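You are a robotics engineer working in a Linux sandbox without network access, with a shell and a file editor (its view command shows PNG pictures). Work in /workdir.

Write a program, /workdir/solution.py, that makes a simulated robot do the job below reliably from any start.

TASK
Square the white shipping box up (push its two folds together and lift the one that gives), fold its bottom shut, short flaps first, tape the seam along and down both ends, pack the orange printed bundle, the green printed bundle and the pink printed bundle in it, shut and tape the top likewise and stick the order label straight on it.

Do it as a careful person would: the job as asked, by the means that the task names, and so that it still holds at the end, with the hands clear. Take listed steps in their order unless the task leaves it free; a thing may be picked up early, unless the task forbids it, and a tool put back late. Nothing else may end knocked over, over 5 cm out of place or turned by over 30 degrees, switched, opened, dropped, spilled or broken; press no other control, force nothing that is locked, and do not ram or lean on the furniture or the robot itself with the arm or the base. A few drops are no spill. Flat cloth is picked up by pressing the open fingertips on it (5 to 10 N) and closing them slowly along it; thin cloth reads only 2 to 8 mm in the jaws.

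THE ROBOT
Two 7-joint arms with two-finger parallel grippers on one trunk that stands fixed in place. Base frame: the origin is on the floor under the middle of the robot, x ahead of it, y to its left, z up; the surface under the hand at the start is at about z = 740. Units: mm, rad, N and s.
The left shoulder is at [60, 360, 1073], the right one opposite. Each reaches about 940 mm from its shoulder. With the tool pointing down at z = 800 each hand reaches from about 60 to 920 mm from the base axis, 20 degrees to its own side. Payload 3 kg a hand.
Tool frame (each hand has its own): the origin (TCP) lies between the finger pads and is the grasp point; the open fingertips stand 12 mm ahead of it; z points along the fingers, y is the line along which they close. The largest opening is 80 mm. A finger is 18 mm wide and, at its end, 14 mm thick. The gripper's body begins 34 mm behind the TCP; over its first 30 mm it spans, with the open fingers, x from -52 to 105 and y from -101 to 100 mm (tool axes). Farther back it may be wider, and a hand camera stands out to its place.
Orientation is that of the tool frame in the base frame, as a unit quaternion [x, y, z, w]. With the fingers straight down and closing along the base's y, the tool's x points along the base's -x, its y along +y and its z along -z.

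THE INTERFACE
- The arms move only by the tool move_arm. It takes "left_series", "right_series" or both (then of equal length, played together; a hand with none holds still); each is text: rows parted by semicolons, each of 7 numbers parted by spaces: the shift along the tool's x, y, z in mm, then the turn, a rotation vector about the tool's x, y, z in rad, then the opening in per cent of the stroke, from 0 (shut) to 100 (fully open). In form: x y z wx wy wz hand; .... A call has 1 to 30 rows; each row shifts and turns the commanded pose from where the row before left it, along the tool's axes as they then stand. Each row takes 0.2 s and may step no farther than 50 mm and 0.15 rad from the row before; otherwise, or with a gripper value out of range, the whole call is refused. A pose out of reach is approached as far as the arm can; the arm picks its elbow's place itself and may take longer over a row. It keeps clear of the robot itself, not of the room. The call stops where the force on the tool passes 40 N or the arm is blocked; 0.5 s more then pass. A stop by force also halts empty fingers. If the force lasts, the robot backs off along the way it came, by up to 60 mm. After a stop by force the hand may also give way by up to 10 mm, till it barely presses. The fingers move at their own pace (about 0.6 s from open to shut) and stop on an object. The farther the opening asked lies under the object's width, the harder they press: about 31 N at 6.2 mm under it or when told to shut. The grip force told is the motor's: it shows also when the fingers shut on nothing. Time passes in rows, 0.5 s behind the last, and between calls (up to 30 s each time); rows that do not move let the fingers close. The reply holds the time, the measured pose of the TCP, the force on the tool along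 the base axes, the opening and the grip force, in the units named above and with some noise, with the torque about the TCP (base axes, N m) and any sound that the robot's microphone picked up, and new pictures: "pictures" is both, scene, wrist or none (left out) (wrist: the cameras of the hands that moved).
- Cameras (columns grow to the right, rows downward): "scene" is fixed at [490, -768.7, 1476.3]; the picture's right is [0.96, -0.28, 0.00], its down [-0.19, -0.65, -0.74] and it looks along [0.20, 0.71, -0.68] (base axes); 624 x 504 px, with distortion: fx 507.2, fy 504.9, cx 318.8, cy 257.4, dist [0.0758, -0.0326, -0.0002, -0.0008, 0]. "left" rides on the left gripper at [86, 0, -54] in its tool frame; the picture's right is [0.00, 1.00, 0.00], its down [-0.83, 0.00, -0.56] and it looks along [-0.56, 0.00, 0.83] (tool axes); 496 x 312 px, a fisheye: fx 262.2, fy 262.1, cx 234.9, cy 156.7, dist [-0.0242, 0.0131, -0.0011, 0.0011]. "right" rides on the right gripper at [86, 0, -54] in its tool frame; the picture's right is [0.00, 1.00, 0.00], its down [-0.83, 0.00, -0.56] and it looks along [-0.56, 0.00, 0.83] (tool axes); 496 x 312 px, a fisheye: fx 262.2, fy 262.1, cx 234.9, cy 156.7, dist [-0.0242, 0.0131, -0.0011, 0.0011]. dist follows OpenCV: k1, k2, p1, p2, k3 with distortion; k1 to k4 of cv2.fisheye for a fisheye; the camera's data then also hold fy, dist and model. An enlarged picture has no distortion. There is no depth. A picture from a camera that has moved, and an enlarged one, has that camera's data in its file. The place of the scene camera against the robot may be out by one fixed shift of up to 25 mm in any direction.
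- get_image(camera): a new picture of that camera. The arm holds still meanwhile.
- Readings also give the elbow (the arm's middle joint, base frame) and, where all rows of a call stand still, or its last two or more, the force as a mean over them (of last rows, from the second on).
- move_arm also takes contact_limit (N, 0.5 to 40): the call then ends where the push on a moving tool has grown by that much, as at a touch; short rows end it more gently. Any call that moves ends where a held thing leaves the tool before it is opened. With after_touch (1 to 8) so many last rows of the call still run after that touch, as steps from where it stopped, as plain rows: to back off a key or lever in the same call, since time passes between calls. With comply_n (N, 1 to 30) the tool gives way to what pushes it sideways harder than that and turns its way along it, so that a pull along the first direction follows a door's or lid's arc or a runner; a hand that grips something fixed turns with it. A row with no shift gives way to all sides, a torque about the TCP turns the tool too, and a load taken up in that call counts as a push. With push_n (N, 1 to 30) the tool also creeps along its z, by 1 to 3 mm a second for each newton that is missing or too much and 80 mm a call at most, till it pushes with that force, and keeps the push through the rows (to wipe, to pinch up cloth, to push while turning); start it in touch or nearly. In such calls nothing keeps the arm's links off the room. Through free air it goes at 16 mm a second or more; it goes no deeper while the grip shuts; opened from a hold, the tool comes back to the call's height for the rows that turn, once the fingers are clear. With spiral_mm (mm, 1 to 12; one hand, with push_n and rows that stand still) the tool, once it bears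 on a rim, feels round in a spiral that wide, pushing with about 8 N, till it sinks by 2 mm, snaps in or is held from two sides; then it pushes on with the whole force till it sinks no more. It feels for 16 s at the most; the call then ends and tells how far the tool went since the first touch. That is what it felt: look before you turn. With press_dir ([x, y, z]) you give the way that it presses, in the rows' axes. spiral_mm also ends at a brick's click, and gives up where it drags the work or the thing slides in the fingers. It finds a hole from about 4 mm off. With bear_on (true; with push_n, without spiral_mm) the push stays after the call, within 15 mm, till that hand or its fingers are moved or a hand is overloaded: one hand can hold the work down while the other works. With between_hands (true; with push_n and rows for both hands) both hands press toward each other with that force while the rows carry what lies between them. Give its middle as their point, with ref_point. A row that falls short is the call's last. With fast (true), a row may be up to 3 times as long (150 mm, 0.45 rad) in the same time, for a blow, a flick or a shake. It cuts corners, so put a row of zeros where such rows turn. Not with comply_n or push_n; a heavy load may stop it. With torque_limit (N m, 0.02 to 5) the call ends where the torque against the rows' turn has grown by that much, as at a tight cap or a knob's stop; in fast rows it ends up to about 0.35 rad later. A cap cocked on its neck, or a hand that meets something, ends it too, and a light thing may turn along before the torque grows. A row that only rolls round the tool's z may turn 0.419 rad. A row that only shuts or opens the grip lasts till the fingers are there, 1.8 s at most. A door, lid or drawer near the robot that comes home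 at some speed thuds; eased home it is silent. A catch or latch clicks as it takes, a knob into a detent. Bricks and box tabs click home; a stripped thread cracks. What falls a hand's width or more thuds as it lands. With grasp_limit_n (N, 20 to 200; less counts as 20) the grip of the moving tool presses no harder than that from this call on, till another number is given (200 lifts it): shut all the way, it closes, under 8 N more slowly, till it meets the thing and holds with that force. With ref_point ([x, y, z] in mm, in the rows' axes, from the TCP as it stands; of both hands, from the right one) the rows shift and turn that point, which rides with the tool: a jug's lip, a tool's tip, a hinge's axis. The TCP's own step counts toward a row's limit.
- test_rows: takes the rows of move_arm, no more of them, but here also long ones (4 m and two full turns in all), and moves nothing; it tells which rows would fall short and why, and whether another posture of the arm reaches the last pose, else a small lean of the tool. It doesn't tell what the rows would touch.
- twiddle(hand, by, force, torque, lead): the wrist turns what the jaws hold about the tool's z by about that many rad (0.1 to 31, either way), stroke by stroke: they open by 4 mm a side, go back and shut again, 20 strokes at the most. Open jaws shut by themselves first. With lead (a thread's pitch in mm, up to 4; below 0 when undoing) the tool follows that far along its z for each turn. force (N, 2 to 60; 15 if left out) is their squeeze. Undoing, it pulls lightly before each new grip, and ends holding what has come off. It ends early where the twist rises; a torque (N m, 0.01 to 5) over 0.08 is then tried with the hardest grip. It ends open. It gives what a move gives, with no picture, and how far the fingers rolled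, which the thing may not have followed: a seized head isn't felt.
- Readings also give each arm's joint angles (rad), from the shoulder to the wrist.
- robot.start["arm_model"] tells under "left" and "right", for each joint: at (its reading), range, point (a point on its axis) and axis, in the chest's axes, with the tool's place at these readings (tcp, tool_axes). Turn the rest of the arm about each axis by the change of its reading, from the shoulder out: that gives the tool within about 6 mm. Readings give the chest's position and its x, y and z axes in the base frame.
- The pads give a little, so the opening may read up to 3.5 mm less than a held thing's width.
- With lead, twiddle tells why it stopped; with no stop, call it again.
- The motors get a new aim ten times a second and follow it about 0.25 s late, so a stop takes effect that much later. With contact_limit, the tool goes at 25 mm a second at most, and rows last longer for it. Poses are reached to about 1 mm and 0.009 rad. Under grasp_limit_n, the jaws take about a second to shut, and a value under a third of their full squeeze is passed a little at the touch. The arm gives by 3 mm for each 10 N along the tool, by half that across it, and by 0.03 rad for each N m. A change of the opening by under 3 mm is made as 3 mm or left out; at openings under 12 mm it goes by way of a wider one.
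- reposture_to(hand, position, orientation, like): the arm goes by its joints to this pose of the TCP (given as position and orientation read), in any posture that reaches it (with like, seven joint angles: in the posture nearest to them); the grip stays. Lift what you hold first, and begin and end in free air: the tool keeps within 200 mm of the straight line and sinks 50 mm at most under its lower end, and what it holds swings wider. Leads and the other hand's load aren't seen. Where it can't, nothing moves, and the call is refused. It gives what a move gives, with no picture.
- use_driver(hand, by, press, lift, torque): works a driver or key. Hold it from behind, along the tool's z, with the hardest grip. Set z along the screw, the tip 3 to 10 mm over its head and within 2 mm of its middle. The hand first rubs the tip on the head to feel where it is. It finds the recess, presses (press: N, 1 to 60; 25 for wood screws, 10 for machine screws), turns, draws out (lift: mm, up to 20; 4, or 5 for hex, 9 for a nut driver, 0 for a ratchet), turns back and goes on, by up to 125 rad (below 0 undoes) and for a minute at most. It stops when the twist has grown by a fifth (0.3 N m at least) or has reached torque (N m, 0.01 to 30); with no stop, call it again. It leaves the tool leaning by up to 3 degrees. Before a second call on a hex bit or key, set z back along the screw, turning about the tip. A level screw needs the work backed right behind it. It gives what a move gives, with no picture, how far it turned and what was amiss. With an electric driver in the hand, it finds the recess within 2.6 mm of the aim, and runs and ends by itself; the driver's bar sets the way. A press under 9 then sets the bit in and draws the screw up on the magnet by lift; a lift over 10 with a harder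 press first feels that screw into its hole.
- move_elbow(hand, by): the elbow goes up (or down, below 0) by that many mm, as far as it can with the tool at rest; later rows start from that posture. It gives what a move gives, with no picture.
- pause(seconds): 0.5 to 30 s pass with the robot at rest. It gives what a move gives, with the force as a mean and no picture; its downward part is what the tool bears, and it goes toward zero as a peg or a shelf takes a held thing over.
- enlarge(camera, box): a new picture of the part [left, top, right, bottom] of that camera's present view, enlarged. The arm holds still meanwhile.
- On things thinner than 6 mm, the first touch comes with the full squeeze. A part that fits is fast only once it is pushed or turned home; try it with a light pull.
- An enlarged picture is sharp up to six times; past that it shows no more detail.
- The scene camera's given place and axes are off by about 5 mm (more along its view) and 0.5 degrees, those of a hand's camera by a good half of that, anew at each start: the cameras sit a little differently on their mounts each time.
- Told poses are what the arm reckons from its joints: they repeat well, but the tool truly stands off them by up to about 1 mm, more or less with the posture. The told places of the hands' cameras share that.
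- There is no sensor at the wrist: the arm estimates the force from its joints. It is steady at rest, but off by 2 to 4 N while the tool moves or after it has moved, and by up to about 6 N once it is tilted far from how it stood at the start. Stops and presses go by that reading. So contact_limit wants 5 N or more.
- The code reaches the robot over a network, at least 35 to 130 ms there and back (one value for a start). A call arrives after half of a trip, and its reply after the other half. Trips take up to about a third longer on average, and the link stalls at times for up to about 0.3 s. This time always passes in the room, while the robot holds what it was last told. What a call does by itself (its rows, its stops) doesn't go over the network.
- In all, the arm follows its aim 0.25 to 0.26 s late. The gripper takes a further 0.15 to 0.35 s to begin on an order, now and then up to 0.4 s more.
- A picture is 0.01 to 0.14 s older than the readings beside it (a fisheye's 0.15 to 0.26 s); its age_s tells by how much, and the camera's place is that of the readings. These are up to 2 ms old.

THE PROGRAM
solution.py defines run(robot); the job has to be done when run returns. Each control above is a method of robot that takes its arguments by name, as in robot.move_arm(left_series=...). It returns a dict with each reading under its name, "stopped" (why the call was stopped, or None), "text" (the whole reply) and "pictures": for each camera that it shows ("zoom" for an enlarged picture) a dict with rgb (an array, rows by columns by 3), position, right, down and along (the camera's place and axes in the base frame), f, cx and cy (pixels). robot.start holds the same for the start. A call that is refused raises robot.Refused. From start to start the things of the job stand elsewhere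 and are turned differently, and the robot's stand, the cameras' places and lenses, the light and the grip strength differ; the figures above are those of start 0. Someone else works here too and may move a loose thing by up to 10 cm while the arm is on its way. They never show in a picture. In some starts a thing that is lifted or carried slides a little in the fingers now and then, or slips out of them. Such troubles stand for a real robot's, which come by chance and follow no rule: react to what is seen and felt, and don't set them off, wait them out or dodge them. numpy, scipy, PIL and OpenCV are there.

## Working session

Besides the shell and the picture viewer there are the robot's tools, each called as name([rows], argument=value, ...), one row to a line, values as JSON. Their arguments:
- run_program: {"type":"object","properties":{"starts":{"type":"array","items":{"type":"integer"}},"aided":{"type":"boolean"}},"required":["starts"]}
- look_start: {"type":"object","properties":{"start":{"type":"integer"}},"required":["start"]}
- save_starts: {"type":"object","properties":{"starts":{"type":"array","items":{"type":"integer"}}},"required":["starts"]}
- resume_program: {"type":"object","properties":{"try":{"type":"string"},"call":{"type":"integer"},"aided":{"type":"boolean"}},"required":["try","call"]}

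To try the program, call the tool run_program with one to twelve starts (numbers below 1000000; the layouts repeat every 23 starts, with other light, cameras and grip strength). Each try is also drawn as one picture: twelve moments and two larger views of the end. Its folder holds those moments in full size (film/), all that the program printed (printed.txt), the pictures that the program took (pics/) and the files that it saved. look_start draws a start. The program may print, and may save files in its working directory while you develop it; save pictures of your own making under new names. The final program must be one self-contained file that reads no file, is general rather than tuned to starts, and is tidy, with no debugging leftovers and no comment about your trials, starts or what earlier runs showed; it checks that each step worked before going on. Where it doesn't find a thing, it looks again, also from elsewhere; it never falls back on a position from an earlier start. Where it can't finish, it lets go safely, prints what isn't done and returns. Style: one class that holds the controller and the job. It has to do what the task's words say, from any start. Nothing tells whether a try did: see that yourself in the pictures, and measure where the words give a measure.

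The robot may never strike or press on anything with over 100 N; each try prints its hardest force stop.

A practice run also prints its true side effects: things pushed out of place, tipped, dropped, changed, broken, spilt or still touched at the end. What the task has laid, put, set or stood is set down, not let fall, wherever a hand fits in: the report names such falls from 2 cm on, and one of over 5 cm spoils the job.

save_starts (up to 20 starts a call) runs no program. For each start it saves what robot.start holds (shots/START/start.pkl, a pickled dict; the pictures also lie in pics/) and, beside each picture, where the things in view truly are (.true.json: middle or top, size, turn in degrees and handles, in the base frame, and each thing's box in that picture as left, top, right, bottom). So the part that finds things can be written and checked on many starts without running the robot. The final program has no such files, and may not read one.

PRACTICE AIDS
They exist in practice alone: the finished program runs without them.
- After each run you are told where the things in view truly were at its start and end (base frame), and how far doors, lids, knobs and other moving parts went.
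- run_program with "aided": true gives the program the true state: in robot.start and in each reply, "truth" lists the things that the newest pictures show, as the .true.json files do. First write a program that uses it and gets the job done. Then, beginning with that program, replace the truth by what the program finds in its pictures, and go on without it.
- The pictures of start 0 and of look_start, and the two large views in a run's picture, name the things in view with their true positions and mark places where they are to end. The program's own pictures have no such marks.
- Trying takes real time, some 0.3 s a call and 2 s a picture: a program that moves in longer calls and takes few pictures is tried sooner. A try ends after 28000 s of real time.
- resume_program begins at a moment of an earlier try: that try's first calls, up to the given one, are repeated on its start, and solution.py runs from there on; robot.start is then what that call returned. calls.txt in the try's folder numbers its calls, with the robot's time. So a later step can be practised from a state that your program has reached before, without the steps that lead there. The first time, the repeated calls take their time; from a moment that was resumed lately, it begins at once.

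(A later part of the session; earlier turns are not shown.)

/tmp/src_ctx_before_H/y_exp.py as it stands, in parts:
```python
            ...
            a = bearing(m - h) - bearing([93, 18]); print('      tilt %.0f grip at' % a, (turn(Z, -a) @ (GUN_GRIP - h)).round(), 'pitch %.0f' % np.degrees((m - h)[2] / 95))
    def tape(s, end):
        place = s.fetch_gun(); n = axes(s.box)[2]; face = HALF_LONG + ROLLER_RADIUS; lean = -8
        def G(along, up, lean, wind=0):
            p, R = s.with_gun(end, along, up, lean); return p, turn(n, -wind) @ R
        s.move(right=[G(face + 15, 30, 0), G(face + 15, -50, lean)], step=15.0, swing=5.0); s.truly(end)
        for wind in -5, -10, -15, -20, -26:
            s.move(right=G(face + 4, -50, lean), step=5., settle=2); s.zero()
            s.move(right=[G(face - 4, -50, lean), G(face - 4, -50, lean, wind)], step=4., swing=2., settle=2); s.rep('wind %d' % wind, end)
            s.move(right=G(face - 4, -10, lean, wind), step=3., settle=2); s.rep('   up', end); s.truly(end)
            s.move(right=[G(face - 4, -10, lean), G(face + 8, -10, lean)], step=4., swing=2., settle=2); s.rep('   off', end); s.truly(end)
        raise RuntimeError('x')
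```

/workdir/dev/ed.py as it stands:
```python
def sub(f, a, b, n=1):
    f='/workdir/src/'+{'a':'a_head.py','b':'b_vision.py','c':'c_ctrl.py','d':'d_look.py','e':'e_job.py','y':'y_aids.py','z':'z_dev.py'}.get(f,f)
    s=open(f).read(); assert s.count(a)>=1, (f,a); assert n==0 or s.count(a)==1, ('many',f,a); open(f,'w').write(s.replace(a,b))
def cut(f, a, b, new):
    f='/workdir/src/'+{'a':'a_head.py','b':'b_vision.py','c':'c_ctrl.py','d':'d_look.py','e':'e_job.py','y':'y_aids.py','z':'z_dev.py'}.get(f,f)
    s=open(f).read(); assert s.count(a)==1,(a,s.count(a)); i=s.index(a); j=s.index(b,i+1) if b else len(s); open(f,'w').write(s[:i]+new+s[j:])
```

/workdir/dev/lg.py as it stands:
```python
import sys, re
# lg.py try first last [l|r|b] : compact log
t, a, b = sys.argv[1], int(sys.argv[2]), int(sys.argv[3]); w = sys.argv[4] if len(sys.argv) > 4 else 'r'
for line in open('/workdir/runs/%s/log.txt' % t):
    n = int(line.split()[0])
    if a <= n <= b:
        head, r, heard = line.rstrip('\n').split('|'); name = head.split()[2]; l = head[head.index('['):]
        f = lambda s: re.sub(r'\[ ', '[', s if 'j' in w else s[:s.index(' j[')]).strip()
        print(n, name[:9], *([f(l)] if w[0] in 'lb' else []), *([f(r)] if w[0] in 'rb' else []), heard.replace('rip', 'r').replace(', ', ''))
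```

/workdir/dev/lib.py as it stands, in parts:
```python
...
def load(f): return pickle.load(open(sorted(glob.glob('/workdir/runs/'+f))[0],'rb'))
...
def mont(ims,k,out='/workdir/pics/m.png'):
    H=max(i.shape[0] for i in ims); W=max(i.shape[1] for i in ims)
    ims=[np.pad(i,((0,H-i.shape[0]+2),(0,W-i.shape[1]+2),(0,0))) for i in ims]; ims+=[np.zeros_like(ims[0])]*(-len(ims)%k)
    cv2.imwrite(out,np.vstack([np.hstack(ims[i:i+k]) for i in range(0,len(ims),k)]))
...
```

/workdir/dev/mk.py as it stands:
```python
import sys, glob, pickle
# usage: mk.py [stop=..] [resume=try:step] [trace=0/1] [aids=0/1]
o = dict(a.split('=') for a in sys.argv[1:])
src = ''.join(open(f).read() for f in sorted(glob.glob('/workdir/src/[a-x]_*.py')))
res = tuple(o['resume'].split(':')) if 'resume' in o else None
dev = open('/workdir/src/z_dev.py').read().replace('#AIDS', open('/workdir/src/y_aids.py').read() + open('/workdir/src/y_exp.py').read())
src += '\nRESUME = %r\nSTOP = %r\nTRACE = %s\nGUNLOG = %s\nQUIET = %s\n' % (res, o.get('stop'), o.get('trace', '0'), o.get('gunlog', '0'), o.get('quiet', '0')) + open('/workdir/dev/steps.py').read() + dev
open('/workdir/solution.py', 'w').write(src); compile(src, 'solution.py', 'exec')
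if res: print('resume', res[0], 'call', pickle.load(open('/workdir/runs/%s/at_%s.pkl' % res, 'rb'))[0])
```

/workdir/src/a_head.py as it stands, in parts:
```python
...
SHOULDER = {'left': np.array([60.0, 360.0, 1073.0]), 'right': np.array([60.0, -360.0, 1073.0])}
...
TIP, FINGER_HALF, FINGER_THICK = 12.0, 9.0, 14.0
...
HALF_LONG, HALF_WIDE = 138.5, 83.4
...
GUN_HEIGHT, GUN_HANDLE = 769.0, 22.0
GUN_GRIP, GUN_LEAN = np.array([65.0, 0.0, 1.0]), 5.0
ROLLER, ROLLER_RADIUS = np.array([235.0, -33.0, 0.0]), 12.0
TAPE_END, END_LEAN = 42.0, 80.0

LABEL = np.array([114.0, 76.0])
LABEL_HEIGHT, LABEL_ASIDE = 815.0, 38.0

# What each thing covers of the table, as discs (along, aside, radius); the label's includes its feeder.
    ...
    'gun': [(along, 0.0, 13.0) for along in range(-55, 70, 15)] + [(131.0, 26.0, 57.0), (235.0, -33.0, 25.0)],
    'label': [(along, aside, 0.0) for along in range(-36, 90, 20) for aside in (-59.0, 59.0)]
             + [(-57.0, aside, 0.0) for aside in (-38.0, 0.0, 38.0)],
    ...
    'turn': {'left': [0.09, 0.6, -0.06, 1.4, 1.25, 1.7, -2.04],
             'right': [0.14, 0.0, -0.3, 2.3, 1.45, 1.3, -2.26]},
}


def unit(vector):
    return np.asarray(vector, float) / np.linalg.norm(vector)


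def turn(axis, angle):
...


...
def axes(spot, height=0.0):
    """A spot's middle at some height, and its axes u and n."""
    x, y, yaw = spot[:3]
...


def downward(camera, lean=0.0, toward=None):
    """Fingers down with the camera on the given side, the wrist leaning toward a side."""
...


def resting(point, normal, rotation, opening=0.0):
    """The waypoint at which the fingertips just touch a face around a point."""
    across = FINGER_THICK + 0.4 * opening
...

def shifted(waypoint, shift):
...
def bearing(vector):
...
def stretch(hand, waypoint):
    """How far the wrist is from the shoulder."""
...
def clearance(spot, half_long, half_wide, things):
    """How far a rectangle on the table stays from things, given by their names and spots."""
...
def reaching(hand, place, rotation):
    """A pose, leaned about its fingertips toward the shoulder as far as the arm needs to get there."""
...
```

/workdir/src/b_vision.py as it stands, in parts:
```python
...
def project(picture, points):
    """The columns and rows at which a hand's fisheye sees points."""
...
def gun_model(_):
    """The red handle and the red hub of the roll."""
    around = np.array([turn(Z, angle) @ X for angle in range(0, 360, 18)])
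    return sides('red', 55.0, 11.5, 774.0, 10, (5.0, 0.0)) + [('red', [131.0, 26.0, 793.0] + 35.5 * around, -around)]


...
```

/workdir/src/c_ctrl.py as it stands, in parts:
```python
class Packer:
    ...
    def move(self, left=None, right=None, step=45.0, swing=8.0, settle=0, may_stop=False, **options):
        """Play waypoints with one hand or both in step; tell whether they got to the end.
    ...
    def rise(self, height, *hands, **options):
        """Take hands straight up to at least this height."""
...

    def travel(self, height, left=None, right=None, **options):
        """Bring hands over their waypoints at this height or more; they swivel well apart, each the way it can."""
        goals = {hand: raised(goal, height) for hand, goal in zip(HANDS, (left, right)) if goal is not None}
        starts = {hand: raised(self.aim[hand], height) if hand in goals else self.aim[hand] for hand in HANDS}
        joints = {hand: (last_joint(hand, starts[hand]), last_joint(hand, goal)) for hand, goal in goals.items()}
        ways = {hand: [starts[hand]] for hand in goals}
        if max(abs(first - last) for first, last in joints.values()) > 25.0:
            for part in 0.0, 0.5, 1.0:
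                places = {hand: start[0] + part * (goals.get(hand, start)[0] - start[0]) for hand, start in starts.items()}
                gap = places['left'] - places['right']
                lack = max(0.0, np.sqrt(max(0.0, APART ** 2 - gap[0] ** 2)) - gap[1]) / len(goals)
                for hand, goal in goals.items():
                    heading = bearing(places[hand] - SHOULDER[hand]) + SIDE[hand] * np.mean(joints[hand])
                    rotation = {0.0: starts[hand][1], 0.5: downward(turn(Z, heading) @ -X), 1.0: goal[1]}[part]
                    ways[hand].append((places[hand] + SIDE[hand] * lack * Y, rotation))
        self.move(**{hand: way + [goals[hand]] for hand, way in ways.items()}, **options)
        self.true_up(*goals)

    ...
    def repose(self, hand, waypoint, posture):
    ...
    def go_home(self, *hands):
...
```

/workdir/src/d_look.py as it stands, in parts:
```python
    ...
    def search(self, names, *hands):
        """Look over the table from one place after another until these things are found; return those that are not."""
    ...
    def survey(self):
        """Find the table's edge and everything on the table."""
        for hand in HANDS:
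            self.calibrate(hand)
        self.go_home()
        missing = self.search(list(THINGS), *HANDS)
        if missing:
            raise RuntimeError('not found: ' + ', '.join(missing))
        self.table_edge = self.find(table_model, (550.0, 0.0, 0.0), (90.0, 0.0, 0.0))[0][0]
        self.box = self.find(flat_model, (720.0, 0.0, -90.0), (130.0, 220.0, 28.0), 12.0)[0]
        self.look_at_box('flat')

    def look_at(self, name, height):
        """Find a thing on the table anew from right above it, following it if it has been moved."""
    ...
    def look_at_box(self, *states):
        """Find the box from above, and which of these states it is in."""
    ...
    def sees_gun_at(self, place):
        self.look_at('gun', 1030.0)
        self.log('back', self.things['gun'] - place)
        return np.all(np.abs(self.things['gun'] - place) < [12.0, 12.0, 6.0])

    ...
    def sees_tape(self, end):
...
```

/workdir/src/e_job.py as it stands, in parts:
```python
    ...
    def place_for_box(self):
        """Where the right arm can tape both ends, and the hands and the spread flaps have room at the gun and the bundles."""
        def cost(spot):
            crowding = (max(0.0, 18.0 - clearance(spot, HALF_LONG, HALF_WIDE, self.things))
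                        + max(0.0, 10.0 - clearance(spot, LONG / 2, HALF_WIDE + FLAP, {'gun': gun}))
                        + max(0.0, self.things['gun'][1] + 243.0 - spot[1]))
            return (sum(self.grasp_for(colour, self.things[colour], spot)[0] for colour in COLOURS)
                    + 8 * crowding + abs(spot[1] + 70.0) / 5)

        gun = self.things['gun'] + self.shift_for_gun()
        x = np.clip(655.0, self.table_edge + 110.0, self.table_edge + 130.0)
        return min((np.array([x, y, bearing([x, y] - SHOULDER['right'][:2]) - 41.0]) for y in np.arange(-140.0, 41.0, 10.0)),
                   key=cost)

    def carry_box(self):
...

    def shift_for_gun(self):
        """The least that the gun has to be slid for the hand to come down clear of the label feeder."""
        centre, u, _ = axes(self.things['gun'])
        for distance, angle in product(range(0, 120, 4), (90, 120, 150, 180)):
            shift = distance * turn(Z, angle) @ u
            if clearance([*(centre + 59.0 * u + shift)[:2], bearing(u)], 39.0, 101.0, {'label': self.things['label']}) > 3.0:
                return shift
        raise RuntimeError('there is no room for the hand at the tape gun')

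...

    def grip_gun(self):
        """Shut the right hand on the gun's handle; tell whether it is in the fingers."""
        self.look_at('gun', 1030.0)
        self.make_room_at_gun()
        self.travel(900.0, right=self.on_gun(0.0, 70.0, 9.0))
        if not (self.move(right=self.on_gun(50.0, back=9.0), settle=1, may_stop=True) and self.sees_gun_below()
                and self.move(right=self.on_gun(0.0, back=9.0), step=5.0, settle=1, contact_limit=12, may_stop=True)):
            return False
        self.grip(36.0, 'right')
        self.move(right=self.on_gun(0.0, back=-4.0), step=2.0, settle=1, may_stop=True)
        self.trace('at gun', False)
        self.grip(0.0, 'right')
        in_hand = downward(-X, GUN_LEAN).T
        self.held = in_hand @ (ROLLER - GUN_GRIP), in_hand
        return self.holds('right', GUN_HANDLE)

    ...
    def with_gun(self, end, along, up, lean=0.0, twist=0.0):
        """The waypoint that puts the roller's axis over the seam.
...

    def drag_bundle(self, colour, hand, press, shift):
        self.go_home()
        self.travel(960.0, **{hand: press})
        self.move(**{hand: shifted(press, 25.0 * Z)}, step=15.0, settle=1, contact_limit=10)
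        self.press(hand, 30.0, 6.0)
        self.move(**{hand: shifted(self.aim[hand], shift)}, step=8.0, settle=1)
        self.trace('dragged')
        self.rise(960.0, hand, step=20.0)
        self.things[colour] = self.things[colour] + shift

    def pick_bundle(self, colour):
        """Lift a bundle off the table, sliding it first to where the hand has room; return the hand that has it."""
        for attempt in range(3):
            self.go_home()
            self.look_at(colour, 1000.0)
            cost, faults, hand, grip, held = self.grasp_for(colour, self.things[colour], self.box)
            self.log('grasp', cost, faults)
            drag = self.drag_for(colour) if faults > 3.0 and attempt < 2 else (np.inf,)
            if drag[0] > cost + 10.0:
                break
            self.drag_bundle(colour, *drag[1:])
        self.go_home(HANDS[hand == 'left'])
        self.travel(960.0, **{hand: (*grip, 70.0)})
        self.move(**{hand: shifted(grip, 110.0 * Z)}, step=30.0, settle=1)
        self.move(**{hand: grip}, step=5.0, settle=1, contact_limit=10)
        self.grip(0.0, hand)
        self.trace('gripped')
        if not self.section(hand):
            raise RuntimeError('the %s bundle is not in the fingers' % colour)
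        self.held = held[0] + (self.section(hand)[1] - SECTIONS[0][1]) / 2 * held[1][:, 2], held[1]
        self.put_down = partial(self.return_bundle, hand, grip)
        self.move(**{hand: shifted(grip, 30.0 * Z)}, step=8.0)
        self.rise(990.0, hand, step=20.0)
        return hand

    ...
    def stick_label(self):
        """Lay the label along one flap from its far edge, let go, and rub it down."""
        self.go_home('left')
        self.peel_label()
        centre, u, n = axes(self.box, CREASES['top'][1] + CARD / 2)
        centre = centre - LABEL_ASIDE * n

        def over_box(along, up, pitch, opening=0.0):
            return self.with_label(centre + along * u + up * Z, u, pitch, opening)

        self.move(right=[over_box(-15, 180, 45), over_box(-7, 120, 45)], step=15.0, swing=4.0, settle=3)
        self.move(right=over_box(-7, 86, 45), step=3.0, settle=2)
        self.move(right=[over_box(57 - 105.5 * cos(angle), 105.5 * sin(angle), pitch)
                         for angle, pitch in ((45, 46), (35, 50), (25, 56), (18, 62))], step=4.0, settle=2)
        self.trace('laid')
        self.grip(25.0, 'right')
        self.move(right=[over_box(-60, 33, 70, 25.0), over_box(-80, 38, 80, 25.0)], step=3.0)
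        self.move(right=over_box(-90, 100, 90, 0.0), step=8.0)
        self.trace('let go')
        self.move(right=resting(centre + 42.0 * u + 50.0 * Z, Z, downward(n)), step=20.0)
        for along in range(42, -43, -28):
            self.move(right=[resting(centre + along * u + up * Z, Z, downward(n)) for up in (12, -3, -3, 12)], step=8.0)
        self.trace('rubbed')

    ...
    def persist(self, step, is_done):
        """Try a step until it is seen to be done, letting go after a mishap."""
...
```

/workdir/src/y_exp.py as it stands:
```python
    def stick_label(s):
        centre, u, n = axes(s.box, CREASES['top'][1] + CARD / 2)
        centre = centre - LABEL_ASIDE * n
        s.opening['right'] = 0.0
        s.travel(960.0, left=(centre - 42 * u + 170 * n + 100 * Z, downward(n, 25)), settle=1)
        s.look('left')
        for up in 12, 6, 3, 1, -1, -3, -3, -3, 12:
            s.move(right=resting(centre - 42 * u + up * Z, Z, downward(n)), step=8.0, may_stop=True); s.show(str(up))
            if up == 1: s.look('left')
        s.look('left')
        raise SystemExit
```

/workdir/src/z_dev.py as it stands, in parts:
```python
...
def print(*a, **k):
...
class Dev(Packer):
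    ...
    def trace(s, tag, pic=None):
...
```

```bash
cd /workdir/dev; cat > tmp_a.py <<'E'
from lib import *
ims=[]
for f in sorted(glob.glob('/workdir/runs/095_start0/v*.pkl')):
    c=pickle.load(open(f,'rb'))['pictures']['left']; x,y=project(c,np.array([[640.,-52,835]])); x,y=int(x[0]),int(y[0])
    ims.append(cv2.resize(c['rgb'][max(0,y-70):y+50,x-90:x+90,::-1],None,fx=3,fy=3,interpolation=cv2.INTER_CUBIC))
mont(ims,3)
E
python3 tmp_a.py; grep -h "!! call" ../runs/08[48]_start1[67]/detail.txt | cut -c1-150; grep -A1 -B1 "stick_lab.*w[1-9]" ../runs/084_start1[67]/log.txt | awk -F'|' '{print substr($1,1,50), $2}' | cut -c1-130 | tail -12
```

```text
  !! call 262 stopped in row 19 (right hand): the force on the tool passed its limit at 46 N (the readings are from after the stop); the commanded pos
  !! call 285 stopped in row 22 (left hand): the force on the tool passed its limit at 45 N (the readings are from after the stop); the commanded pose
 feeder 0.30;  !! call 408 stopped in row 30 (right hand): the force on the tool passed its limit at 40 N (the readings are from after the stop); the 
 feeder 0.30;  !! call 375 stopped in row 30 (right hand): the force on the tool passed its limit at 40 N (the readings are from after the stop); the 
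../runs/084_start17/log.txt-399 t1091 look [ 520 2  [ 690 -558 1041] f[-2.7 -3.1 -1.6] w0 j[-0.4 0.2 0.1 2.1 1.2 0.2 0.2] 
../runs/084_start17/log.txt:400 t1098 stick_label   [ 676 -116 1014] f[-1.7 -1.4 -0.4] w0 j[ 1.7 0.9 -1.3 2.1 0.9 0.3 1.8] 
../runs/084_start17/log.txt:401 t1100 stick_label   [ 683 -117 953] f[-3.1 -3. -0.8] w0 j[ 1.5 0.9 -1.1 2.1 0.9 0.1 1.7] 
../runs/084_start17/log.txt:402 t1103 stick_label   [ 683 -117 920] f[-1.4 -3.4 -1.1] w0 j[ 1.5 0.9 -1. 2.1 1. 0.1 1.7] 
../runs/084_start17/log.txt:403 t1108 stick_label   [ 649 -109 867] f[ 1.5 -2.2 3.9] w0 j[ 1.4 0.8 -0.9 2.1 0.9 0.3 1.7] 
../runs/084_start17/log.txt-404 t1110 grip [ 520 3  [ 648 -109 866] f[-2.6 -1.7 0.3] w20 j[ 1.4 0.8 -0.9 2.1 0.9 0.3 1.7] 
../runs/084_start17/log.txt:405 t1113 stick_label   [ 612 -100 871] f[ 0.4 -4.6 0.1] w20 j[ 1.4 0.7 -1. 2. 0.8 0.7 1.8] 
../runs/084_start17/log.txt:406 t1116 stick_label   [602 -99 933] f[ 0.6 0.2 -1.1] w0 j[ 1.4 0.6 -1.1 2. 0.7 1. 1.8] 
../runs/084_start17/log.txt:407 t1118 stick_label   [ 731 -128 857] f[-0.1 -1.2 0.9] w0 j[ 1. 1. -0.8 1.5 0.8 1.1 1.7] 
../runs/084_start17/log.txt:408 t1124 stick_label   [ 649 -109 847] f[-0.4 -0.4 0.6] w6 j[ 1.2 0.8 -0.9 1.8 0.8 0.9 1.7] 
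../runs/084_start17/log.txt-409 t1127 let_go [ 520  [ 649 -109 847] f[ 0. -0.1 0.2] w48 j[ 1.2 0.8 -0.9 1.8 0.8 0.9 1.7] 
```

View /workdir/pics/m.png

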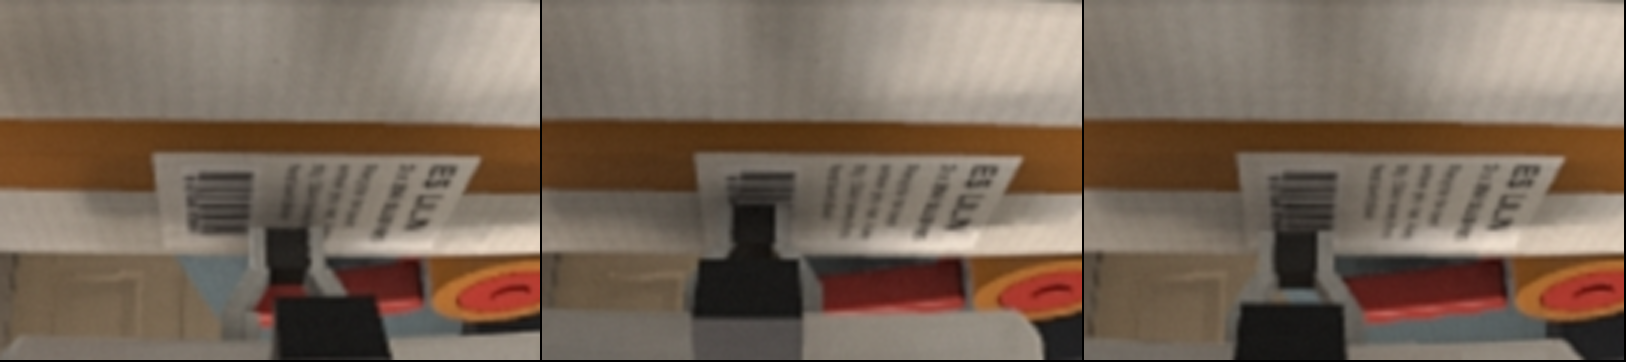

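```bash
cd /workdir/dev; cat base.py | head -40 | cut -c1-200; cat > tmp_a.py <<'E'
from lib import *
class F(Packer):
    def __init__(s): pass
p=F(); ih=downward(-X,GUN_LEAN).T; p.held=ih@(ROLLER-GUN_GRIP),ih
for x in 655,690:
  for y in -140,-70,0,40,60:
    b=bearing([x-60,y+360]); o=[]
    for d in 41,45,49,53:
        p.box=np.array([x,y,b-d]); o.append('%.0f:%.0f/%.0f'%(b-d,*[stretch('right',p.with_gun('top',HALF_LONG+24,-TAPE_END,l)) for l in (-8,8)]))
    print(x,y,'r%.0f'%np.hypot(x-60,y+360),o)
E
python3 tmp_a.py; grep -ho "far -\?[0-9]* [-0-9.]* [0-9.]* r*" ../runs/094*/detail.txt ../runs/088*/detail.txt | tr '\n' ';'; grep -h "^== flip\|^== label" ../runs/094*/detail.txt ../runs/088*/detail.txt | tr '\n' ';'
```

```text
import numpy as np, cv2, json, pickle
from scipy.spatial.transform import Rotation as Rot, Slerp
np.set_printoptions(precision=1, suppress=True, linewidth=200)

def unit(v):
    v = np.asarray(v, float)
    return v / np.linalg.norm(v)

def frame(z, y=None, x=None):
    z = unit(z)
    if y is not None:
        y = unit(np.asarray(y, float) - z * np.dot(y, z))
        return np.column_stack([np.cross(y, z), y, z])
    x = unit(np.asarray(x, float) - z * np.dot(x, z))
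    return np.column_stack([x, np.cross(z, x), z])

def rot(axis, deg):
    return Rot.from_rotvec(unit(axis) * np.radians(deg)).as_matrix()

DOWN = frame([0, 0, -1], y=[0, 1, 0])

class Fail(Exception): pass

class Bot:
    def __init__(s, robot):
        s.r = robot
        s.last = robot.start
        s.grip = {h: 0. if robot.start[h + '_gripper_force'] > 1 else float(np.clip(robot.start[h + '_width'] / 0.8, 0, 100)) for h in ('left', 'right')}
        s.cmd = {h: (s.pos(h), s.ori(h)) for h in ('left', 'right')}
        s.n = 0
    def pos(s, h): return np.array(s.last[h + '_position'], float)
    def ori(s, h): return Rot.from_quat(s.last[h + '_orientation']).as_matrix()
    def force(s, h): return np.array(s.last[h + '_contact_force'], float)
    def take(s, rep):
        s.last = {**s.last, **rep}
        return rep
    def sync(s, *hands):
        for h in hands or ('left', 'right'): s.cmd[h] = (s.pos(h), s.ori(h))
    def show(s, tag=''):
        o = [tag, 't=%.0f' % s.last['time'], str(s.last.get('stopped') or '')[:62]]
655 -140 r634 ['-21:736/686', '-25:718/668', '-29:699/650', '-33:679/632']
655 -70 r662 ['-15:761/711', '-19:743/693', '-23:723/675', '-27:704/657']
655 0 r695 ['-10:792/742', '-14:773/724', '-18:754/706', '-22:734/687']
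655 40 r717 ['-7:812/762', '-11:793/744', '-15:773/725', '-19:753/707']
655 60 r728 ['-6:822/772', '-10:803/754', '-14:784/736', '-18:764/718']
690 -140 r667 ['-22:766/716', '-26:748/698', '-30:728/680', '-34:709/662']
690 -70 r694 ['-16:790/740', '-20:771/722', '-24:752/704', '-28:732/686']
690 0 r726 ['-11:820/770', '-15:801/752', '-19:781/733', '-23:761/715']
690 40 r746 ['-9:839/789', '-13:820/771', '-17:800/753', '-21:780/734']
690 60 r757 ['-7:849/799', '-11:830/781', '-15:810/763', '-19:790/744']
far -8 -2.12 0.98 rrr;far -8 -2.12 0.73 rrr;far -8 -6.38 0.87 rrr;far -8 -6.38 0.84 rrr;far -6 -2.12 0.87 rrr;far -2 0.00 0.81 rrr;far -8 -2.12 0.79 rrr;far -8 -2.12 0.92 rrr;far -2 0.00 0.75 rrr;far 2 0.00 0.86 rrr;far 2 -4.25 0.73 rrr;far -8 -4.25 0.68 rrr;far -8 -6.38 0.75 rrr;far -8 -4.25 0.89 rrr;far -8 -8.50 0.06 ;far -8 -14.00 0.08 ;far -8 -2.12 0.83 rrr;far -8 -2.12 0.91 rrr;far -6 0.00 0.77 rrr;far -4 -2.12 1.14 rrr;far -8 -2.12 0.75 rrr;far -6 0.00 0.96 rrr;far -2 0.00 0.86 rrr;far -8 -4.25 0.75 rrr;far -6 -6.38 0.91 rrr;far -6 -2.12 1.01 rrr;far -2 -4.25 0.96 rrr;far -8 -8.50 0.80 rrr;
```

```bash
cd /workdir; sed -n 1161p solution.py; python3 dev/lg.py 094_start7 288 293 rj | cut -c1-150; grep -l "0.06 ;" runs/088*/detail.txt; for r in 094_start10 094_start3 088_start18 094_start1; do echo $r; grep "tape_near\|cut_tape" runs/$r/log.txt | awk -F'|' '{print $2}' | sed 's/f\[[^]]*\] w[0-9]*//' | sed -n '1p;6p;$p' | tr '\n' ' '; echo; done
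```

```text
        self.move(right=at(face + 12, 30), step=15.0, swing=5.0)
288 grip [779 -269 769] f[0.4 -2.5 1.3] w22 j[0.1 0.9 0.1 1.5 -0.1 0.7 -0. ]  
289 fetch_gun [792 -214 1097] f[-1.1 -2.7 -3.8] w22 j[0.2 0.6 -0. 1.1 -0. 1.3 0.8]  
290 fetch_gun [822 -102 1150] f[1.5 2.1 -4.1] w22 j[-0.2 0.7 0.5 1.2 1.3 1.1 1.2]  
291 log_gun [822 -102 1150] f[1.5 2.1 -4.1] w22 j[-0.2 0.7 0.5 1.2 1.3 1.1 1.2]  
292 tape_far_ [877 -21 1035] f[-0.2 1.7 -3.9] w22 j[0.1 1.4 0.6 0.5 1.2 1.2 0.9]  
293 trace [877 -21 1035] f[-0.2 1.7 -3.9] w22 j[0.1 1.4 0.6 0.5 1.2 1.2 0.9]  
runs/088_start0/detail.txt
094_start10
 [341 56 962]  j[-0. 0.1 0.8 2.7 2.5 1.2 -1.3]   [ 427 44 1022]  j[-0.1 -0. 0.7 2.6 2.3 1.1 -0.3]   [ 549 27 1078]  j[-0.2 0.2 0.7 2.2 1.9 1. 0.4]  
094_start3
 [340 78 964]  j[ 0. 0.1 0.8 2.7 2.5 1.2 -1.3]   [352 78 933]  j[-0. 0.3 0.8 2.6 2.5 1.2 -1.4]   [ 547 55 1076]  j[-0.3 0.2 0.8 2.2 1.9 0.9 0.4]  
088_start18
 [376 23 964]  j[-0. 0.1 0.7 2.7 2.5 1.2 -1.2]   [390 20 963]  j[-0. 0.1 0.7 2.7 2.5 1.2 -1.2]   [ 564 -20 1078]  j[-0.2 0.1 0.6 2.3 1.9 1.1 0.4]  
094_start1
 [350 -15 964]  j[ 0.1 -0.1 0.5 2.9 2.6 1.3 -1.2]   [ 421 -37 1015]  j[ 0.1 -0.2 0.4 2.8 2.4 1.2 -0.4]   [ 542 -80 1079]  j[ 0. -0.1 0.2 2.5 2. 1.1 0.4]  
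```

```bash
cd /workdir; grep -Ho "\(flat\|sleeve\|upturned\|half shut\|bottom shut\|upright\|spread\|top shut\) v[0-9]* [^d]*d\[[^]]*\]" runs/08[48]*/detail.txt runs/094*/detail.txt | python3 -c "
import sys,re
for l in sys.stdin:
    d=[int(v) for v in re.search(r'd\[([^]]*)\]',l).group(1).split()]
    if max(abs(d[0]),abs(d[1]))>14 and 'v04' not in l and ' v4 ' not in l: print(l[5:].replace('/detail.txt','').strip()[:110])
"; grep -Ho "[a-z]* v[0-9]* [^M]*MOVED.*\]" runs/08[48]*/detail.txt runs/094*/detail.txt | sed 's#runs/##; s#/detail.txt##; s/ v[0-9]* .*MOVED//' | tr -s ' ' | tr '\n' ';'; grep -c "RETRY\|!!" runs/08[48]*/detail.txt runs/094*/detail.txt | sed 's#runs/##; s#/detail.txt##' | tr '\n' ' '
```

```text
084_start16:spread v29 0.93 0.93 [651.1 -66.  -18.2] d[-35  11  -1]
084_start3:sleeve v6 0.74 0.42 [606.1 -54.  -90.5] d[ -1 -20   0]
084_start3:upturned v10 0.42 0.24 [ 980.5  -48.5 -138.3] d[356 -38 -48]
084_start4:spread v36 0.84 0.84 [706.8  -6.8 -11.8] d[46 -9 -1]
084_start5:spread v29 0.85 0.85 [747.7 -74.2 -18.6] d[ 49 -15  -1]
088_start0:spread v19 0.89 0.29 [647.8 -61.8 -15. ] d[-18   9   0]
088_start18:spread v18 0.80 0.38 [672.8 -45.  -11.6] d[-20   5   1]
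088_start3:spread v24 0.86 [729.8  42.5 -17.2] d[ 73   4 -10]
088_start3:spread v26 0.87 [763.   28.7 -15.1] d[ 33 -14   2]
088_start3:spread v32 0.96 [721.   55.2  -3.6] d[-16  -2  -1]
088_start8:spread v18 0.84 0.32 [639.  -60.8 -13.4] d[-18   4   0]
094_start10:sleeve v7 0.78 0.32 [605.   14.2 -90.2] d[ -1 -21   0]
084_start12:green [ -7. -79.4 2. ];084_start2:green [ 50.6 -16.6 1.1];084_start4:gun [ -24. -122.4 26.4];084_start4:green [-17. -92. -2.];084_start5:gun [ -2. -100.6 21.4];084_start8:gun [ 2.6 -82.4 21.1];088_start0:gun [-103.6 -146.8 30.8];088_start19:gun [ 1.6 -23.6 0.1];088_start3:orange [ 33. -17.4 13.3];088_start8:green [34.4 59.8 1.1];094_start1:orange [ 12.4 -12.6 21.2];094_start11:green [-11.6 -60.8 -1.7];094_start11:pink [-32.4 64. 0.2];094_start11:gun [ 0.6 -115. 24.9];094_start3:gun [-22.4 -66. 18. ];094_start3:gun [ 17.4 -117.2 23.9];084_start12:1 084_start16:3 084_start17:3 084_start2:4 084_start3:1 084_start4:6 084_start5:2 084_start8:2 088_start0:3 088_start16:2 088_start18:2 088_start19:1 088_start3:9 088_start4:1 088_start5:0 088_start8:6 094_start0:2 094_start1:2 094_start10:3 094_start11:11 094_start3:11 094_start7:1 094_start8:2 
```

```bash
cd /workdir/dev; cat > tmp_e.py <<'E'
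from ed import *
cut('e', "    def shift_for_gun(self)", "    def grip_gun", '''    def shift_for_gun(self, *boxes):
        """The least that the gun has to be slid for the hand to come down clear of the label feeder and the box."""
        def room(name, shift):
            return min(clearance(*block, {name: gun + shift}) for block in blocks)

        gun, label = self.things['gun'], self.things['label']
        blocks = [(label, *LABEL / 2), (label + FEEDER_BEHIND * axes(label)[1], *FEEDER / 2),
                  *((box, HALF_LONG, HALF_WIDE) for box in boxes)]
        tight = min(3.0, room('gun', 0.0))
        for distance, angle in product(range(0, 160, 4), range(90, 271, 30)):
            shift = distance * turn(Z, angle) @ axes(gun)[1]
            if room('hand on gun', shift) > 3.0 and all(room('gun', part * shift) >= tight for part in (0.1, 0.4, 0.7, 1.0)):
                return shift
        raise RuntimeError('there is no room for the hand at the tape gun')

    def make_room_at_gun(self):
        """Find the gun, and slide it by its roll until the hand has room at the handle."""
        for _ in range(4):
            self.look_at('gun', 1030.0)
            shift = self.shift_for_gun(self.box)
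            if not shift.any():
                return
            hub = axes(self.things['gun'])[0] + turn(Z, self.things['gun'][2]) @ GUN_HUB
            press = resting(hub, Z, reaching('right', hub + TIP * Z, downward(-axes(self.box)[2]))[1])
            self.drag('gun', 'right', press, shift + 5.0 * unit(shift))
        raise RuntimeError('the tape gun does not slide')

''')
sub('e', """        self.look_at('gun', 1030.0)
        self.make_room_at_gun()
""", """        self.make_room_at_gun()
""")
cut('e', "    def drag_bundle(", "    def pick_bundle", "")
sub('e', """            self.drag_bundle(colour, *drag[1:])
""", """            self.go_home()
            self.drag(colour, *drag[1:])
""")
sub('c', "    def travel(self, height", '''    def drag(self, name, hand, press, shift):
        """Slide a thing over the table under the shut fingertips."""
        self.travel(960.0, **{hand: press})
        self.move(**{hand: shifted(press, 25.0 * Z)}, step=15.0, settle=1, contact_limit=10)
        self.press(hand, 30.0, 7.0)
        self.move(**{hand: shifted(self.aim[hand], shift)}, step=8.0, settle=1, may_stop=True)
        self.trace('dragged')
        self.rise(960.0, hand, step=20.0)
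        self.things[name] = self.things[name] + shift

    def travel(self, height''')
sub('a', "GUN_GRIP, GUN_LEAN = np.array([65.0, 0.0, 1.0]), 5.0\n", "GUN_GRIP, GUN_LEAN = np.array([65.0, 0.0, 1.0]), 5.0\nGUN_HUB = np.array([131.0, 26.0, 793.0])\n")
sub('b', "[131.0, 26.0, 793.0] + 35.5 * around", "GUN_HUB + 35.5 * around")
sub('a', "LABEL = np.array([114.0, 76.0])\nLABEL_HEIGHT, LABEL_ASIDE = 815.0, 38.0\n", "LABEL, FEEDER = np.array([114.0, 76.0]), np.array([122.0, 118.0])\nLABEL_HEIGHT, FEEDER_BEHIND, LABEL_ASIDE = 815.0, 25.0, 38.0\n")
sub('a', "    'label': [(along", "    'hand on gun': [(along, aside, 0.0) for along in (20.0, 59.0, 98.0) for aside in np.linspace(-101.0, 101.0, 9)]\n                   + [(-20.0, 0.0, 25.0)],\n    'label': [(along")
sub('a', """             'right': [0.14, 0.0, -0.3, 2.3, 1.45, 1.3, -2.26]},
""", """             'right': [0.14, 0.0, -0.3, 2.3, 1.45, 1.3, -2.26]},
    'label': {'right': [1.8, 1.0, -1.3, 2.1, 0.9, 0.3, 1.8]},
""")
sub('e', """        self.move(right=[over_box(-15, 180, 45), over_box(-7, 120, 45)], step=15.0, swing=4.0, settle=3)
""", """        self.move(right=over_box(-15, 180, 45), step=15.0, swing=4.0)
        self.repose('right', over_box(-15, 180, 45), 'label')
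        self.move(right=over_box(-7, 120, 45), step=15.0, settle=3)
""")
sub('e', """            self.move(right=[resting(centre + along * u + up * Z, Z, downward(n)) for up in (12, -3, -3, 12)], step=8.0)
""", """            spot = resting(centre + along * u, Z, downward(n))
            self.move(right=shifted(spot, 6.0 * Z), step=10.0, settle=1)
            self.move(right=shifted(spot, -3.0 * Z), step=1.5, settle=2, may_stop=True)
            self.move(right=shifted(spot, 10.0 * Z), step=5.0)
""")
sub('e', """        gun = self.things['gun'] + self.shift_for_gun()
        x = np.clip(655.0, self.table_edge + 110.0, self.table_edge + 130.0)
        return min((np.array([x, y, bearing([x, y] - SHOULDER['right'][:2]) - 41.0]) for y in np.arange(-140.0, 41.0, 10.0)),
                   key=cost)
""", """        def turned(x, y):
            arm = [x, y] - SHOULDER['right'][:2]
            return np.array([x, y, bearing(arm) - 41.0 - max(0.0, np.linalg.norm(arm) - 690.0) / 6])

        gun = self.things['gun'] + self.shift_for_gun()
        ahead = np.clip(655.0, self.table_edge + 110.0, self.table_edge + 130.0)
        return min((turned(ahead, aside) for aside in np.arange(-140.0, 41.0, 10.0)), key=cost)
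""")
open('/workdir/src/y_exp.py','w').write('''    def tape(s, end):
        place = np.array([642., -366., -1.]); s.things['gun'] = np.array([658., -481, 23]); s.opening['right'] = 70.
        s.persist(partial(s.return_gun, place), partial(s.sees_gun_at, place))
        s.look_at_box(end + ' shut'); s.sees_tape(end)
''')
E
python3 tmp_e.py; cat > tmp_a.py <<'E'
from lib import *
L=pickle.load(open('layouts.pkl','rb'))
class F(Packer):
    def __init__(s): pass
print(type(L), (L[0] if 1 else 0))
E
python3 tmp_a.py; grep -n "layouts.pkl" -A8 k23.py | head -14; cd ..; python3 dev/mk.py resume=094_start3:tape2 trace=1
```

```text
<class 'dict'> {'things': {'orange': array([728., 265.,   1.]), 'green': array([734., 340.,  -1.]), 'pink': array([692., 502., 147.]), 'gun': array([ 649., -347.,    2.]), 'label': array([ 773., -465.,    0.])}, 'box': array([703., -10., -90.]), 'edge': np.float64(528.0)}
2:L=pickle.load(open('layouts.pkl','rb'))
3-class P(Packer):
4-    def __init__(s,l): s.things={k:v.copy() for k,v in l['things'].items()}; s.table_edge=l['edge']
5-rng=np.random.default_rng(0); tot=[]
6-items=L.items() if isinstance(L,dict) else enumerate(L)
7-for i,l in items:
8-    if i in (6,9,13,14,15): continue
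9-    p=P(l); t=time.time(); p.box=p.place_for_box(); o=[]; gun=p.things['gun']+p.shift_for_gun()
10-    hd='%2d box%s flap%.0f sh%.0f'%(i,p.box.round(),clearance(p.box,135,163,{'gun':gun}),np.linalg.norm(p.shift_for_gun()))
resume 094_start3 call 349
```

resume_program(try="094_start3", call=409, aided=true)

```text
start 3: the program ran to its end; ended at 1251 s after 124 calls; force stops 0; side effects: order label is still touched; picture: runs/096_start3/film.png
truly, at the start (base frame, mm): white shipping box middle [673.0, 49.0, 742.0], turned -89.0 degrees; orange printed bundle middle [853.0, -87.0, 754.0], turned -90.0 degrees; white shipping box inside top [633.0, 48.0, 823.0], turned -89.0 degrees; green printed bundle middle [749.0, 271.0, 754.0], turned -165.0 degrees; pink printed bundle middle [842.0, 438.0, 754.0], turned -11.0 degrees; order label middle [691.0, -555.0, 815.0], turned -67.0 degrees; white shipping box back bottom flap middle [589.0, -112.0, 751.0], turned to 0.0 degrees (shut 90.0, open 0.0); white shipping box back wall middle [675.0, -111.0, 751.0], turned to 178.0 degrees (shut 90.0, open 0.0); red tape gun middle [742.0, -357.0, 769.0], turned -1.0 degrees; white shipping box back top flap middle [762.0, -110.0, 751.0], turned to 0.0 degrees (shut 90.0, open 0.0); white shipping box front bottom flap middle [586.0, 48.0, 742.0], turned to 0.0 degrees (shut 90.0, open 0.0); label feeder middle [715.0, -545.0, 777.0], turned -67.0 degrees; white shipping box front top flap middle [759.0, 50.0, 742.0], turned to 0.0 degrees (shut 90.0, open 0.0); white shipping box left bottom flap middle [589.0, 103.0, 748.0], turned to 0.0 degrees (shut 90.0, open 0.0); white shipping box left wall middle [672.0, 104.0, 748.0], turned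 to 2.0 degrees (shut 90.0, open 0.0); white shipping box left top flap middle [754.0, 105.0, 748.0], turned to 0.0 degrees (shut 90.0, open 0.0)
truly, at the end (base frame, mm): white shipping box middle [653.0, -37.0, 787.0], turned 174.0 degrees; order label middle [679.0, -32.0, 966.0], turned 83.0 degrees; white shipping box back top flap middle [664.0, 86.0, 833.0], turned to 90.3 degrees (shut 90.0, open 0.0); white shipping box front top flap middle [658.0, 3.0, 833.0], turned to 90.2 degrees (shut 90.0, open 0.0); white shipping box right top flap middle [565.0, 55.0, 829.0], turned to 90.0 degrees (shut 90.0, open 0.0); white shipping box left top flap middle [756.0, 34.0, 829.0], turned to 90.0 degrees (shut 90.0, open 0.0); white shipping box back wall middle [668.0, 126.0, 787.0], turned to 90.8 degrees (shut 90.0, open 0.0); white shipping box back bottom flap middle [664.0, 86.0, 742.0], turned to 90.0 degrees (shut 90.0, open 0.0); white shipping box right wall middle [525.0, 59.0, 787.0], turned to 89.2 degrees (shut 90.0, open 0.0); white shipping box left wall middle [797.0, 31.0, 787.0], turned to 89.2 degrees (shut 90.0, open 0.0); red tape gun middle [737.0, -349.0, 769.0], turned -1.0 degrees; box leaflet middle [1034.0, 12.0, 873.0], turned -95.0 degrees
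truly, parts that move: white shipping box back bottom flap turns from 90 (shut) to 0 (open) degrees: 0 at the start, -0.2 to 90.5 on the way, 90 at the end; white shipping box back wall turns from 90 (shut) to 0 (open) degrees: 178 at the start, 45 to 178 on the way, 90.8 at the end; white shipping box back top flap turns from 90 (shut) to 0 (open) degrees: 0 at the start, -147.4 to 90.3 on the way, 90.3 at the end; white shipping box front bottom flap turns from 90 (shut) to 0 (open) degrees: 0 at the start, 0 to 90.5 on the way, 90 at the end; white shipping box front top flap turns from 90 (shut) to 0 (open) degrees: 0 at the start, -148.4 to 90.3 on the way, 90.2 at the end; white shipping box left bottom flap turns from 90 (shut) to 0 (open) degrees: 0 at the start, 0 to 154.5 on the way, 89.7 at the end; white shipping box left wall turns from 90 (shut) to 0 (open) degrees: 2 at the start, 2 to 135 on the way, 89.2 at the end; white shipping box left top flap turns from 90 (shut) to 0 (open) degrees: 0 at the start, 0 to 119.5 on the way, 90 at the end
resync left
resync right
== tape2 349
   gun v36 0.99 e[-2 -3  0] 
dragged #356 t=1070 L[ 520 299 1130] f[-2.4 -0.8 -0.3] w16 j0.0,1.2,0.1 R[ 733 -324 810] f[ 1.8 -2.6 5.1] w0 j-0.1,0.7,-1.3 
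   gun v37 1.00 e[-2 -1  0] 
 below 0.77 [-1.2  0.  -0.4];at gun #365 t=1086 L[ 520 299 1130] f[-1. -0.6 0.4] w16 j0.0,1.2,0.1 R[ 688 -371 770] f[-0.9 0. 0.5] w29 j0.0,0.4,-0.4 
   gun v39 1.00 e[-3  0  0] 
 back [-2.   1.  -0.2];   top shut v40 0.97 [659.4  43.8  -5.8] d[1 0 0] c834  
 tape 0.96;== label 376
   label v41 1.00 e[0 0 0] 
peeled #387 t=1140 L[ 520 300 1130] f[-1.6 0.9 1.3] w48 j0.0,1.2,0.1 R[ 603 -592 1041] f[ 3.6 -2.5 -2.4] w0 j1.1,0.7,-0.2 
 feeder 0.28;  !! call 390 None ['right hand out of reach, approached as far as the arm can: row 9 (row 9: joint 5, 6 at its end (1 is at the shoulder); short by 6.0 mm and 0.017 rad)']
 
  RETRY stick_label a pose is out of reach;  !! call 392 None ['right hand out of reach, approached as far as the arm can: row 1 (row 1: joint 5, 6 at its end (1 is at the shoulder); short by 33.0 mm and 0.017 rad)']
   top shut v43 0.82 [658.9  44.3  -5.6] d[0 0 0] c834  
 label 0.31 [-46.7 -56.8  -0.3];   label at 28 -79 964.0 90.61019390275501 92
   search v47 0.48 e[ 82 -79  23]
   label v47 0.48 e[ 180 -232   12] 
 
  RETRY stick_label not found: label;   top shut v48 0.93 [659.4  44.3  -5.9] d[0 0 0] c834  
 label 0.33 [-32.4 -58.3  -0.2];   label at 27 -72 967.0 178.9489286464546 95
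   search v52 0.47 e[ 79 -92 -66]
   label v52 0.47 e[ 159 -218  -65] 
 
  RETRY stick_label not found: label;   top shut v53 0.94 [659.4  44.3  -5.7] d[0 0 0] c834  
 label 0.33 [-41.2 -57.6  -0.2];   label at 26 -74 964.0 180.7231054839882 94
   search v57 0.49 e[ 75 -85 -17]
   label v57 0.49 e[ 157 -226  -67] 
 
  RETRY stick_label not found: label;   top shut v58 0.94 [659.4  44.3  -5.7] d[0 0 0] c834  
 label 0.32 [-41.4 -57.6  -0.2];   label at 28 -74 966.0 180.7231054839882 96
FAILED not found: label [('<lambda>', 1550), ('persist', 1508)]
failed #472 t=1251 L[ 669 129 1020] f[-1.2 1.9 0.2] w48 j-0.1,1.1,-1.3 R[ 651 -41 1021] f[ 0.1 0. -0.5] w48 j-0.1,1.1,-0.9 
      BOX[653, -37, 787] y174 t90 Bw=91 bbf=90 btf=90 ftf=90 ltf=90 lw=89 rtf=90 rw=89
[[0.211, 0.361, 0.173, 1.716, -0.072, 1.073, -1.258], [0.271, 0.433, 0.269, 1.621, -0.129, 1.103, -0.895]]
```

```bash
cd /workdir/dev; cat > tmp_e.py <<'E'
from ed import *
sub('e', """        self.move(right=over_box(-15, 180, 45), step=15.0, swing=4.0)
        self.repose('right', over_box(-15, 180, 45), 'label')
""", """        self.repose('right', over_box(-15, 210, 45), 'label')
""")
open('/workdir/src/y_exp.py','w').write('')
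E
python3 tmp_e.py; cd ..; python3 dev/mk.py resume=096_start3:label trace=1; grep -n "get_image" runs/096_start3/calls.txt | sed -n '1,200p' | awk -F'[: ]' '$2>405 && $2<445 {printf "%s ", $2}'; head -3 runs/096_start3/calls.txt; wc -l runs/096_start3/calls.txt
```

```text
resume 096_start3 call 376
407 409 411 419 422 433 435 436 440 1 0.1 s get_image
2 0.2 s get_image
3 1.4 s move_arm
533 runs/096_start3/calls.txt
```

resume_program(try="096_start3", call=436, aided=true)

```text
start 3: the program ran to its end; ended at 1200 s after 41 calls; force stops 0; side effects: none; picture: runs/097_start3/film.png
truly, at the start (base frame, mm): white shipping box middle [673.0, 49.0, 742.0], turned -89.0 degrees; orange printed bundle middle [853.0, -87.0, 754.0], turned -90.0 degrees; white shipping box inside top [633.0, 48.0, 823.0], turned -89.0 degrees; green printed bundle middle [749.0, 271.0, 754.0], turned -165.0 degrees; pink printed bundle middle [842.0, 438.0, 754.0], turned -11.0 degrees; order label middle [691.0, -555.0, 815.0], turned -67.0 degrees; white shipping box back bottom flap middle [589.0, -112.0, 751.0], turned to 0.0 degrees (shut 90.0, open 0.0); white shipping box back wall middle [675.0, -111.0, 751.0], turned to 178.0 degrees (shut 90.0, open 0.0); red tape gun middle [742.0, -357.0, 769.0], turned -1.0 degrees; white shipping box back top flap middle [762.0, -110.0, 751.0], turned to 0.0 degrees (shut 90.0, open 0.0); white shipping box front bottom flap middle [586.0, 48.0, 742.0], turned to 0.0 degrees (shut 90.0, open 0.0); label feeder middle [715.0, -545.0, 777.0], turned -67.0 degrees; white shipping box front top flap middle [759.0, 50.0, 742.0], turned to 0.0 degrees (shut 90.0, open 0.0); white shipping box left bottom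 flap middle [589.0, 103.0, 748.0], turned to 0.0 degrees (shut 90.0, open 0.0); white shipping box left wall middle [672.0, 104.0, 748.0], turned to 2.0 degrees (shut 90.0, open 0.0); white shipping box left top flap middle [754.0, 105.0, 748.0], turned to 0.0 degrees (shut 90.0, open 0.0)
truly, at the end (base frame, mm): white shipping box middle [646.0, -37.0, 787.0], turned 174.0 degrees; order label middle [650.0, 7.0, 835.0], turned -96.0 degrees; white shipping box right top flap middle [559.0, 55.0, 829.0], turned to 89.9 degrees (shut 90.0, open 0.0); white shipping box back top flap middle [658.0, 85.0, 833.0], turned to 90.2 degrees (shut 90.0, open 0.0); white shipping box back wall middle [663.0, 126.0, 787.0], turned to 90.8 degrees (shut 90.0, open 0.0); white shipping box right wall middle [519.0, 60.0, 787.0], turned to 89.2 degrees (shut 90.0, open 0.0); red tape gun middle [737.0, -349.0, 769.0], turned -1.0 degrees; white shipping box front top flap middle [651.0, 3.0, 833.0], turned to 90.2 degrees (shut 90.0, open 0.0)
truly, parts that move: white shipping box back bottom flap turns from 90 (shut) to 0 (open) degrees: 0 at the start, 0 to 90 on the way, 90 at the end; white shipping box back wall turns from 90 (shut) to 0 (open) degrees: 178 at the start, 90.8 to 178 on the way, 90.8 at the end; white shipping box back top flap turns from 90 (shut) to 0 (open) degrees: 0 at the start, 0 to 90.3 on the way, 90.2 at the end; white shipping box front bottom flap turns from 90 (shut) to 0 (open) degrees: 0 at the start, 0 to 90 on the way, 90 at the end; white shipping box front top flap turns from 90 (shut) to 0 (open) degrees: 0 at the start, 0 to 90.2 on the way, 90.2 at the end; white shipping box left bottom flap turns from 90 (shut) to 0 (open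) degrees: 0 at the start, 0 to 0 on the way, 0 at the end; white shipping box left wall turns from 90 (shut) to 0 (open) degrees: 2 at the start, 2 to 89.2 on the way, 89.2 at the end; white shipping box left top flap turns from 90 (shut) to 0 (open) degrees: 0 at the start, 0 to 90 on the way, 89.9 at the end
== label 376
   label v41 1.00 e[0 0 0] 
peeled #387 t=1139 L[ 520 300 1130] f[-0.8 0. -0.5] w48 j0.0,1.2,0.1 R[ 603 -593 1041] f[ 4.1 -2.2 -2.4] w0 j1.1,0.7,-0.2 
 feeder 0.25;laid #392 t=1155 L[ 520 300 1130] f[-1.7 0. 0.8] w48 j0.0,1.2,0.1 R[613 12 869] f[ 6.2 -1.4 3.3] w0 j1.1,0.5,1.8 
let go #395 t=1162 L[ 520 300 1130] f[-1.7 -0.4 0.5] w48 j0.0,1.2,0.1 R[565 16 934] f[-0.2 -1. -0.2] w0 j0.8,1.1,1.8 
rubbed #408 t=1184 L[ 520 300 1130] f[-0.3 0.3 1.3] w48 j0.0,1.2,0.1 R[614 11 856] f[-0.4 -1. 0.4] w0 j0.9,1.0,1.8 
   top shut v43 0.96 [653.2  44.3  -6.6] d[-6  0 -1] c834  
 label 0.87 [ -4.1 -37.    0.1];   label at 1 -37 835.0 0.6263981338536935 0
== home 414
== end 417 {'left': (0.81, 'j4', 417), 'right': (0.81, 'j4', 417)}
```

```bash
cd /workdir; python3 dev/mk.py quiet=1
```

```text
(no output)
```

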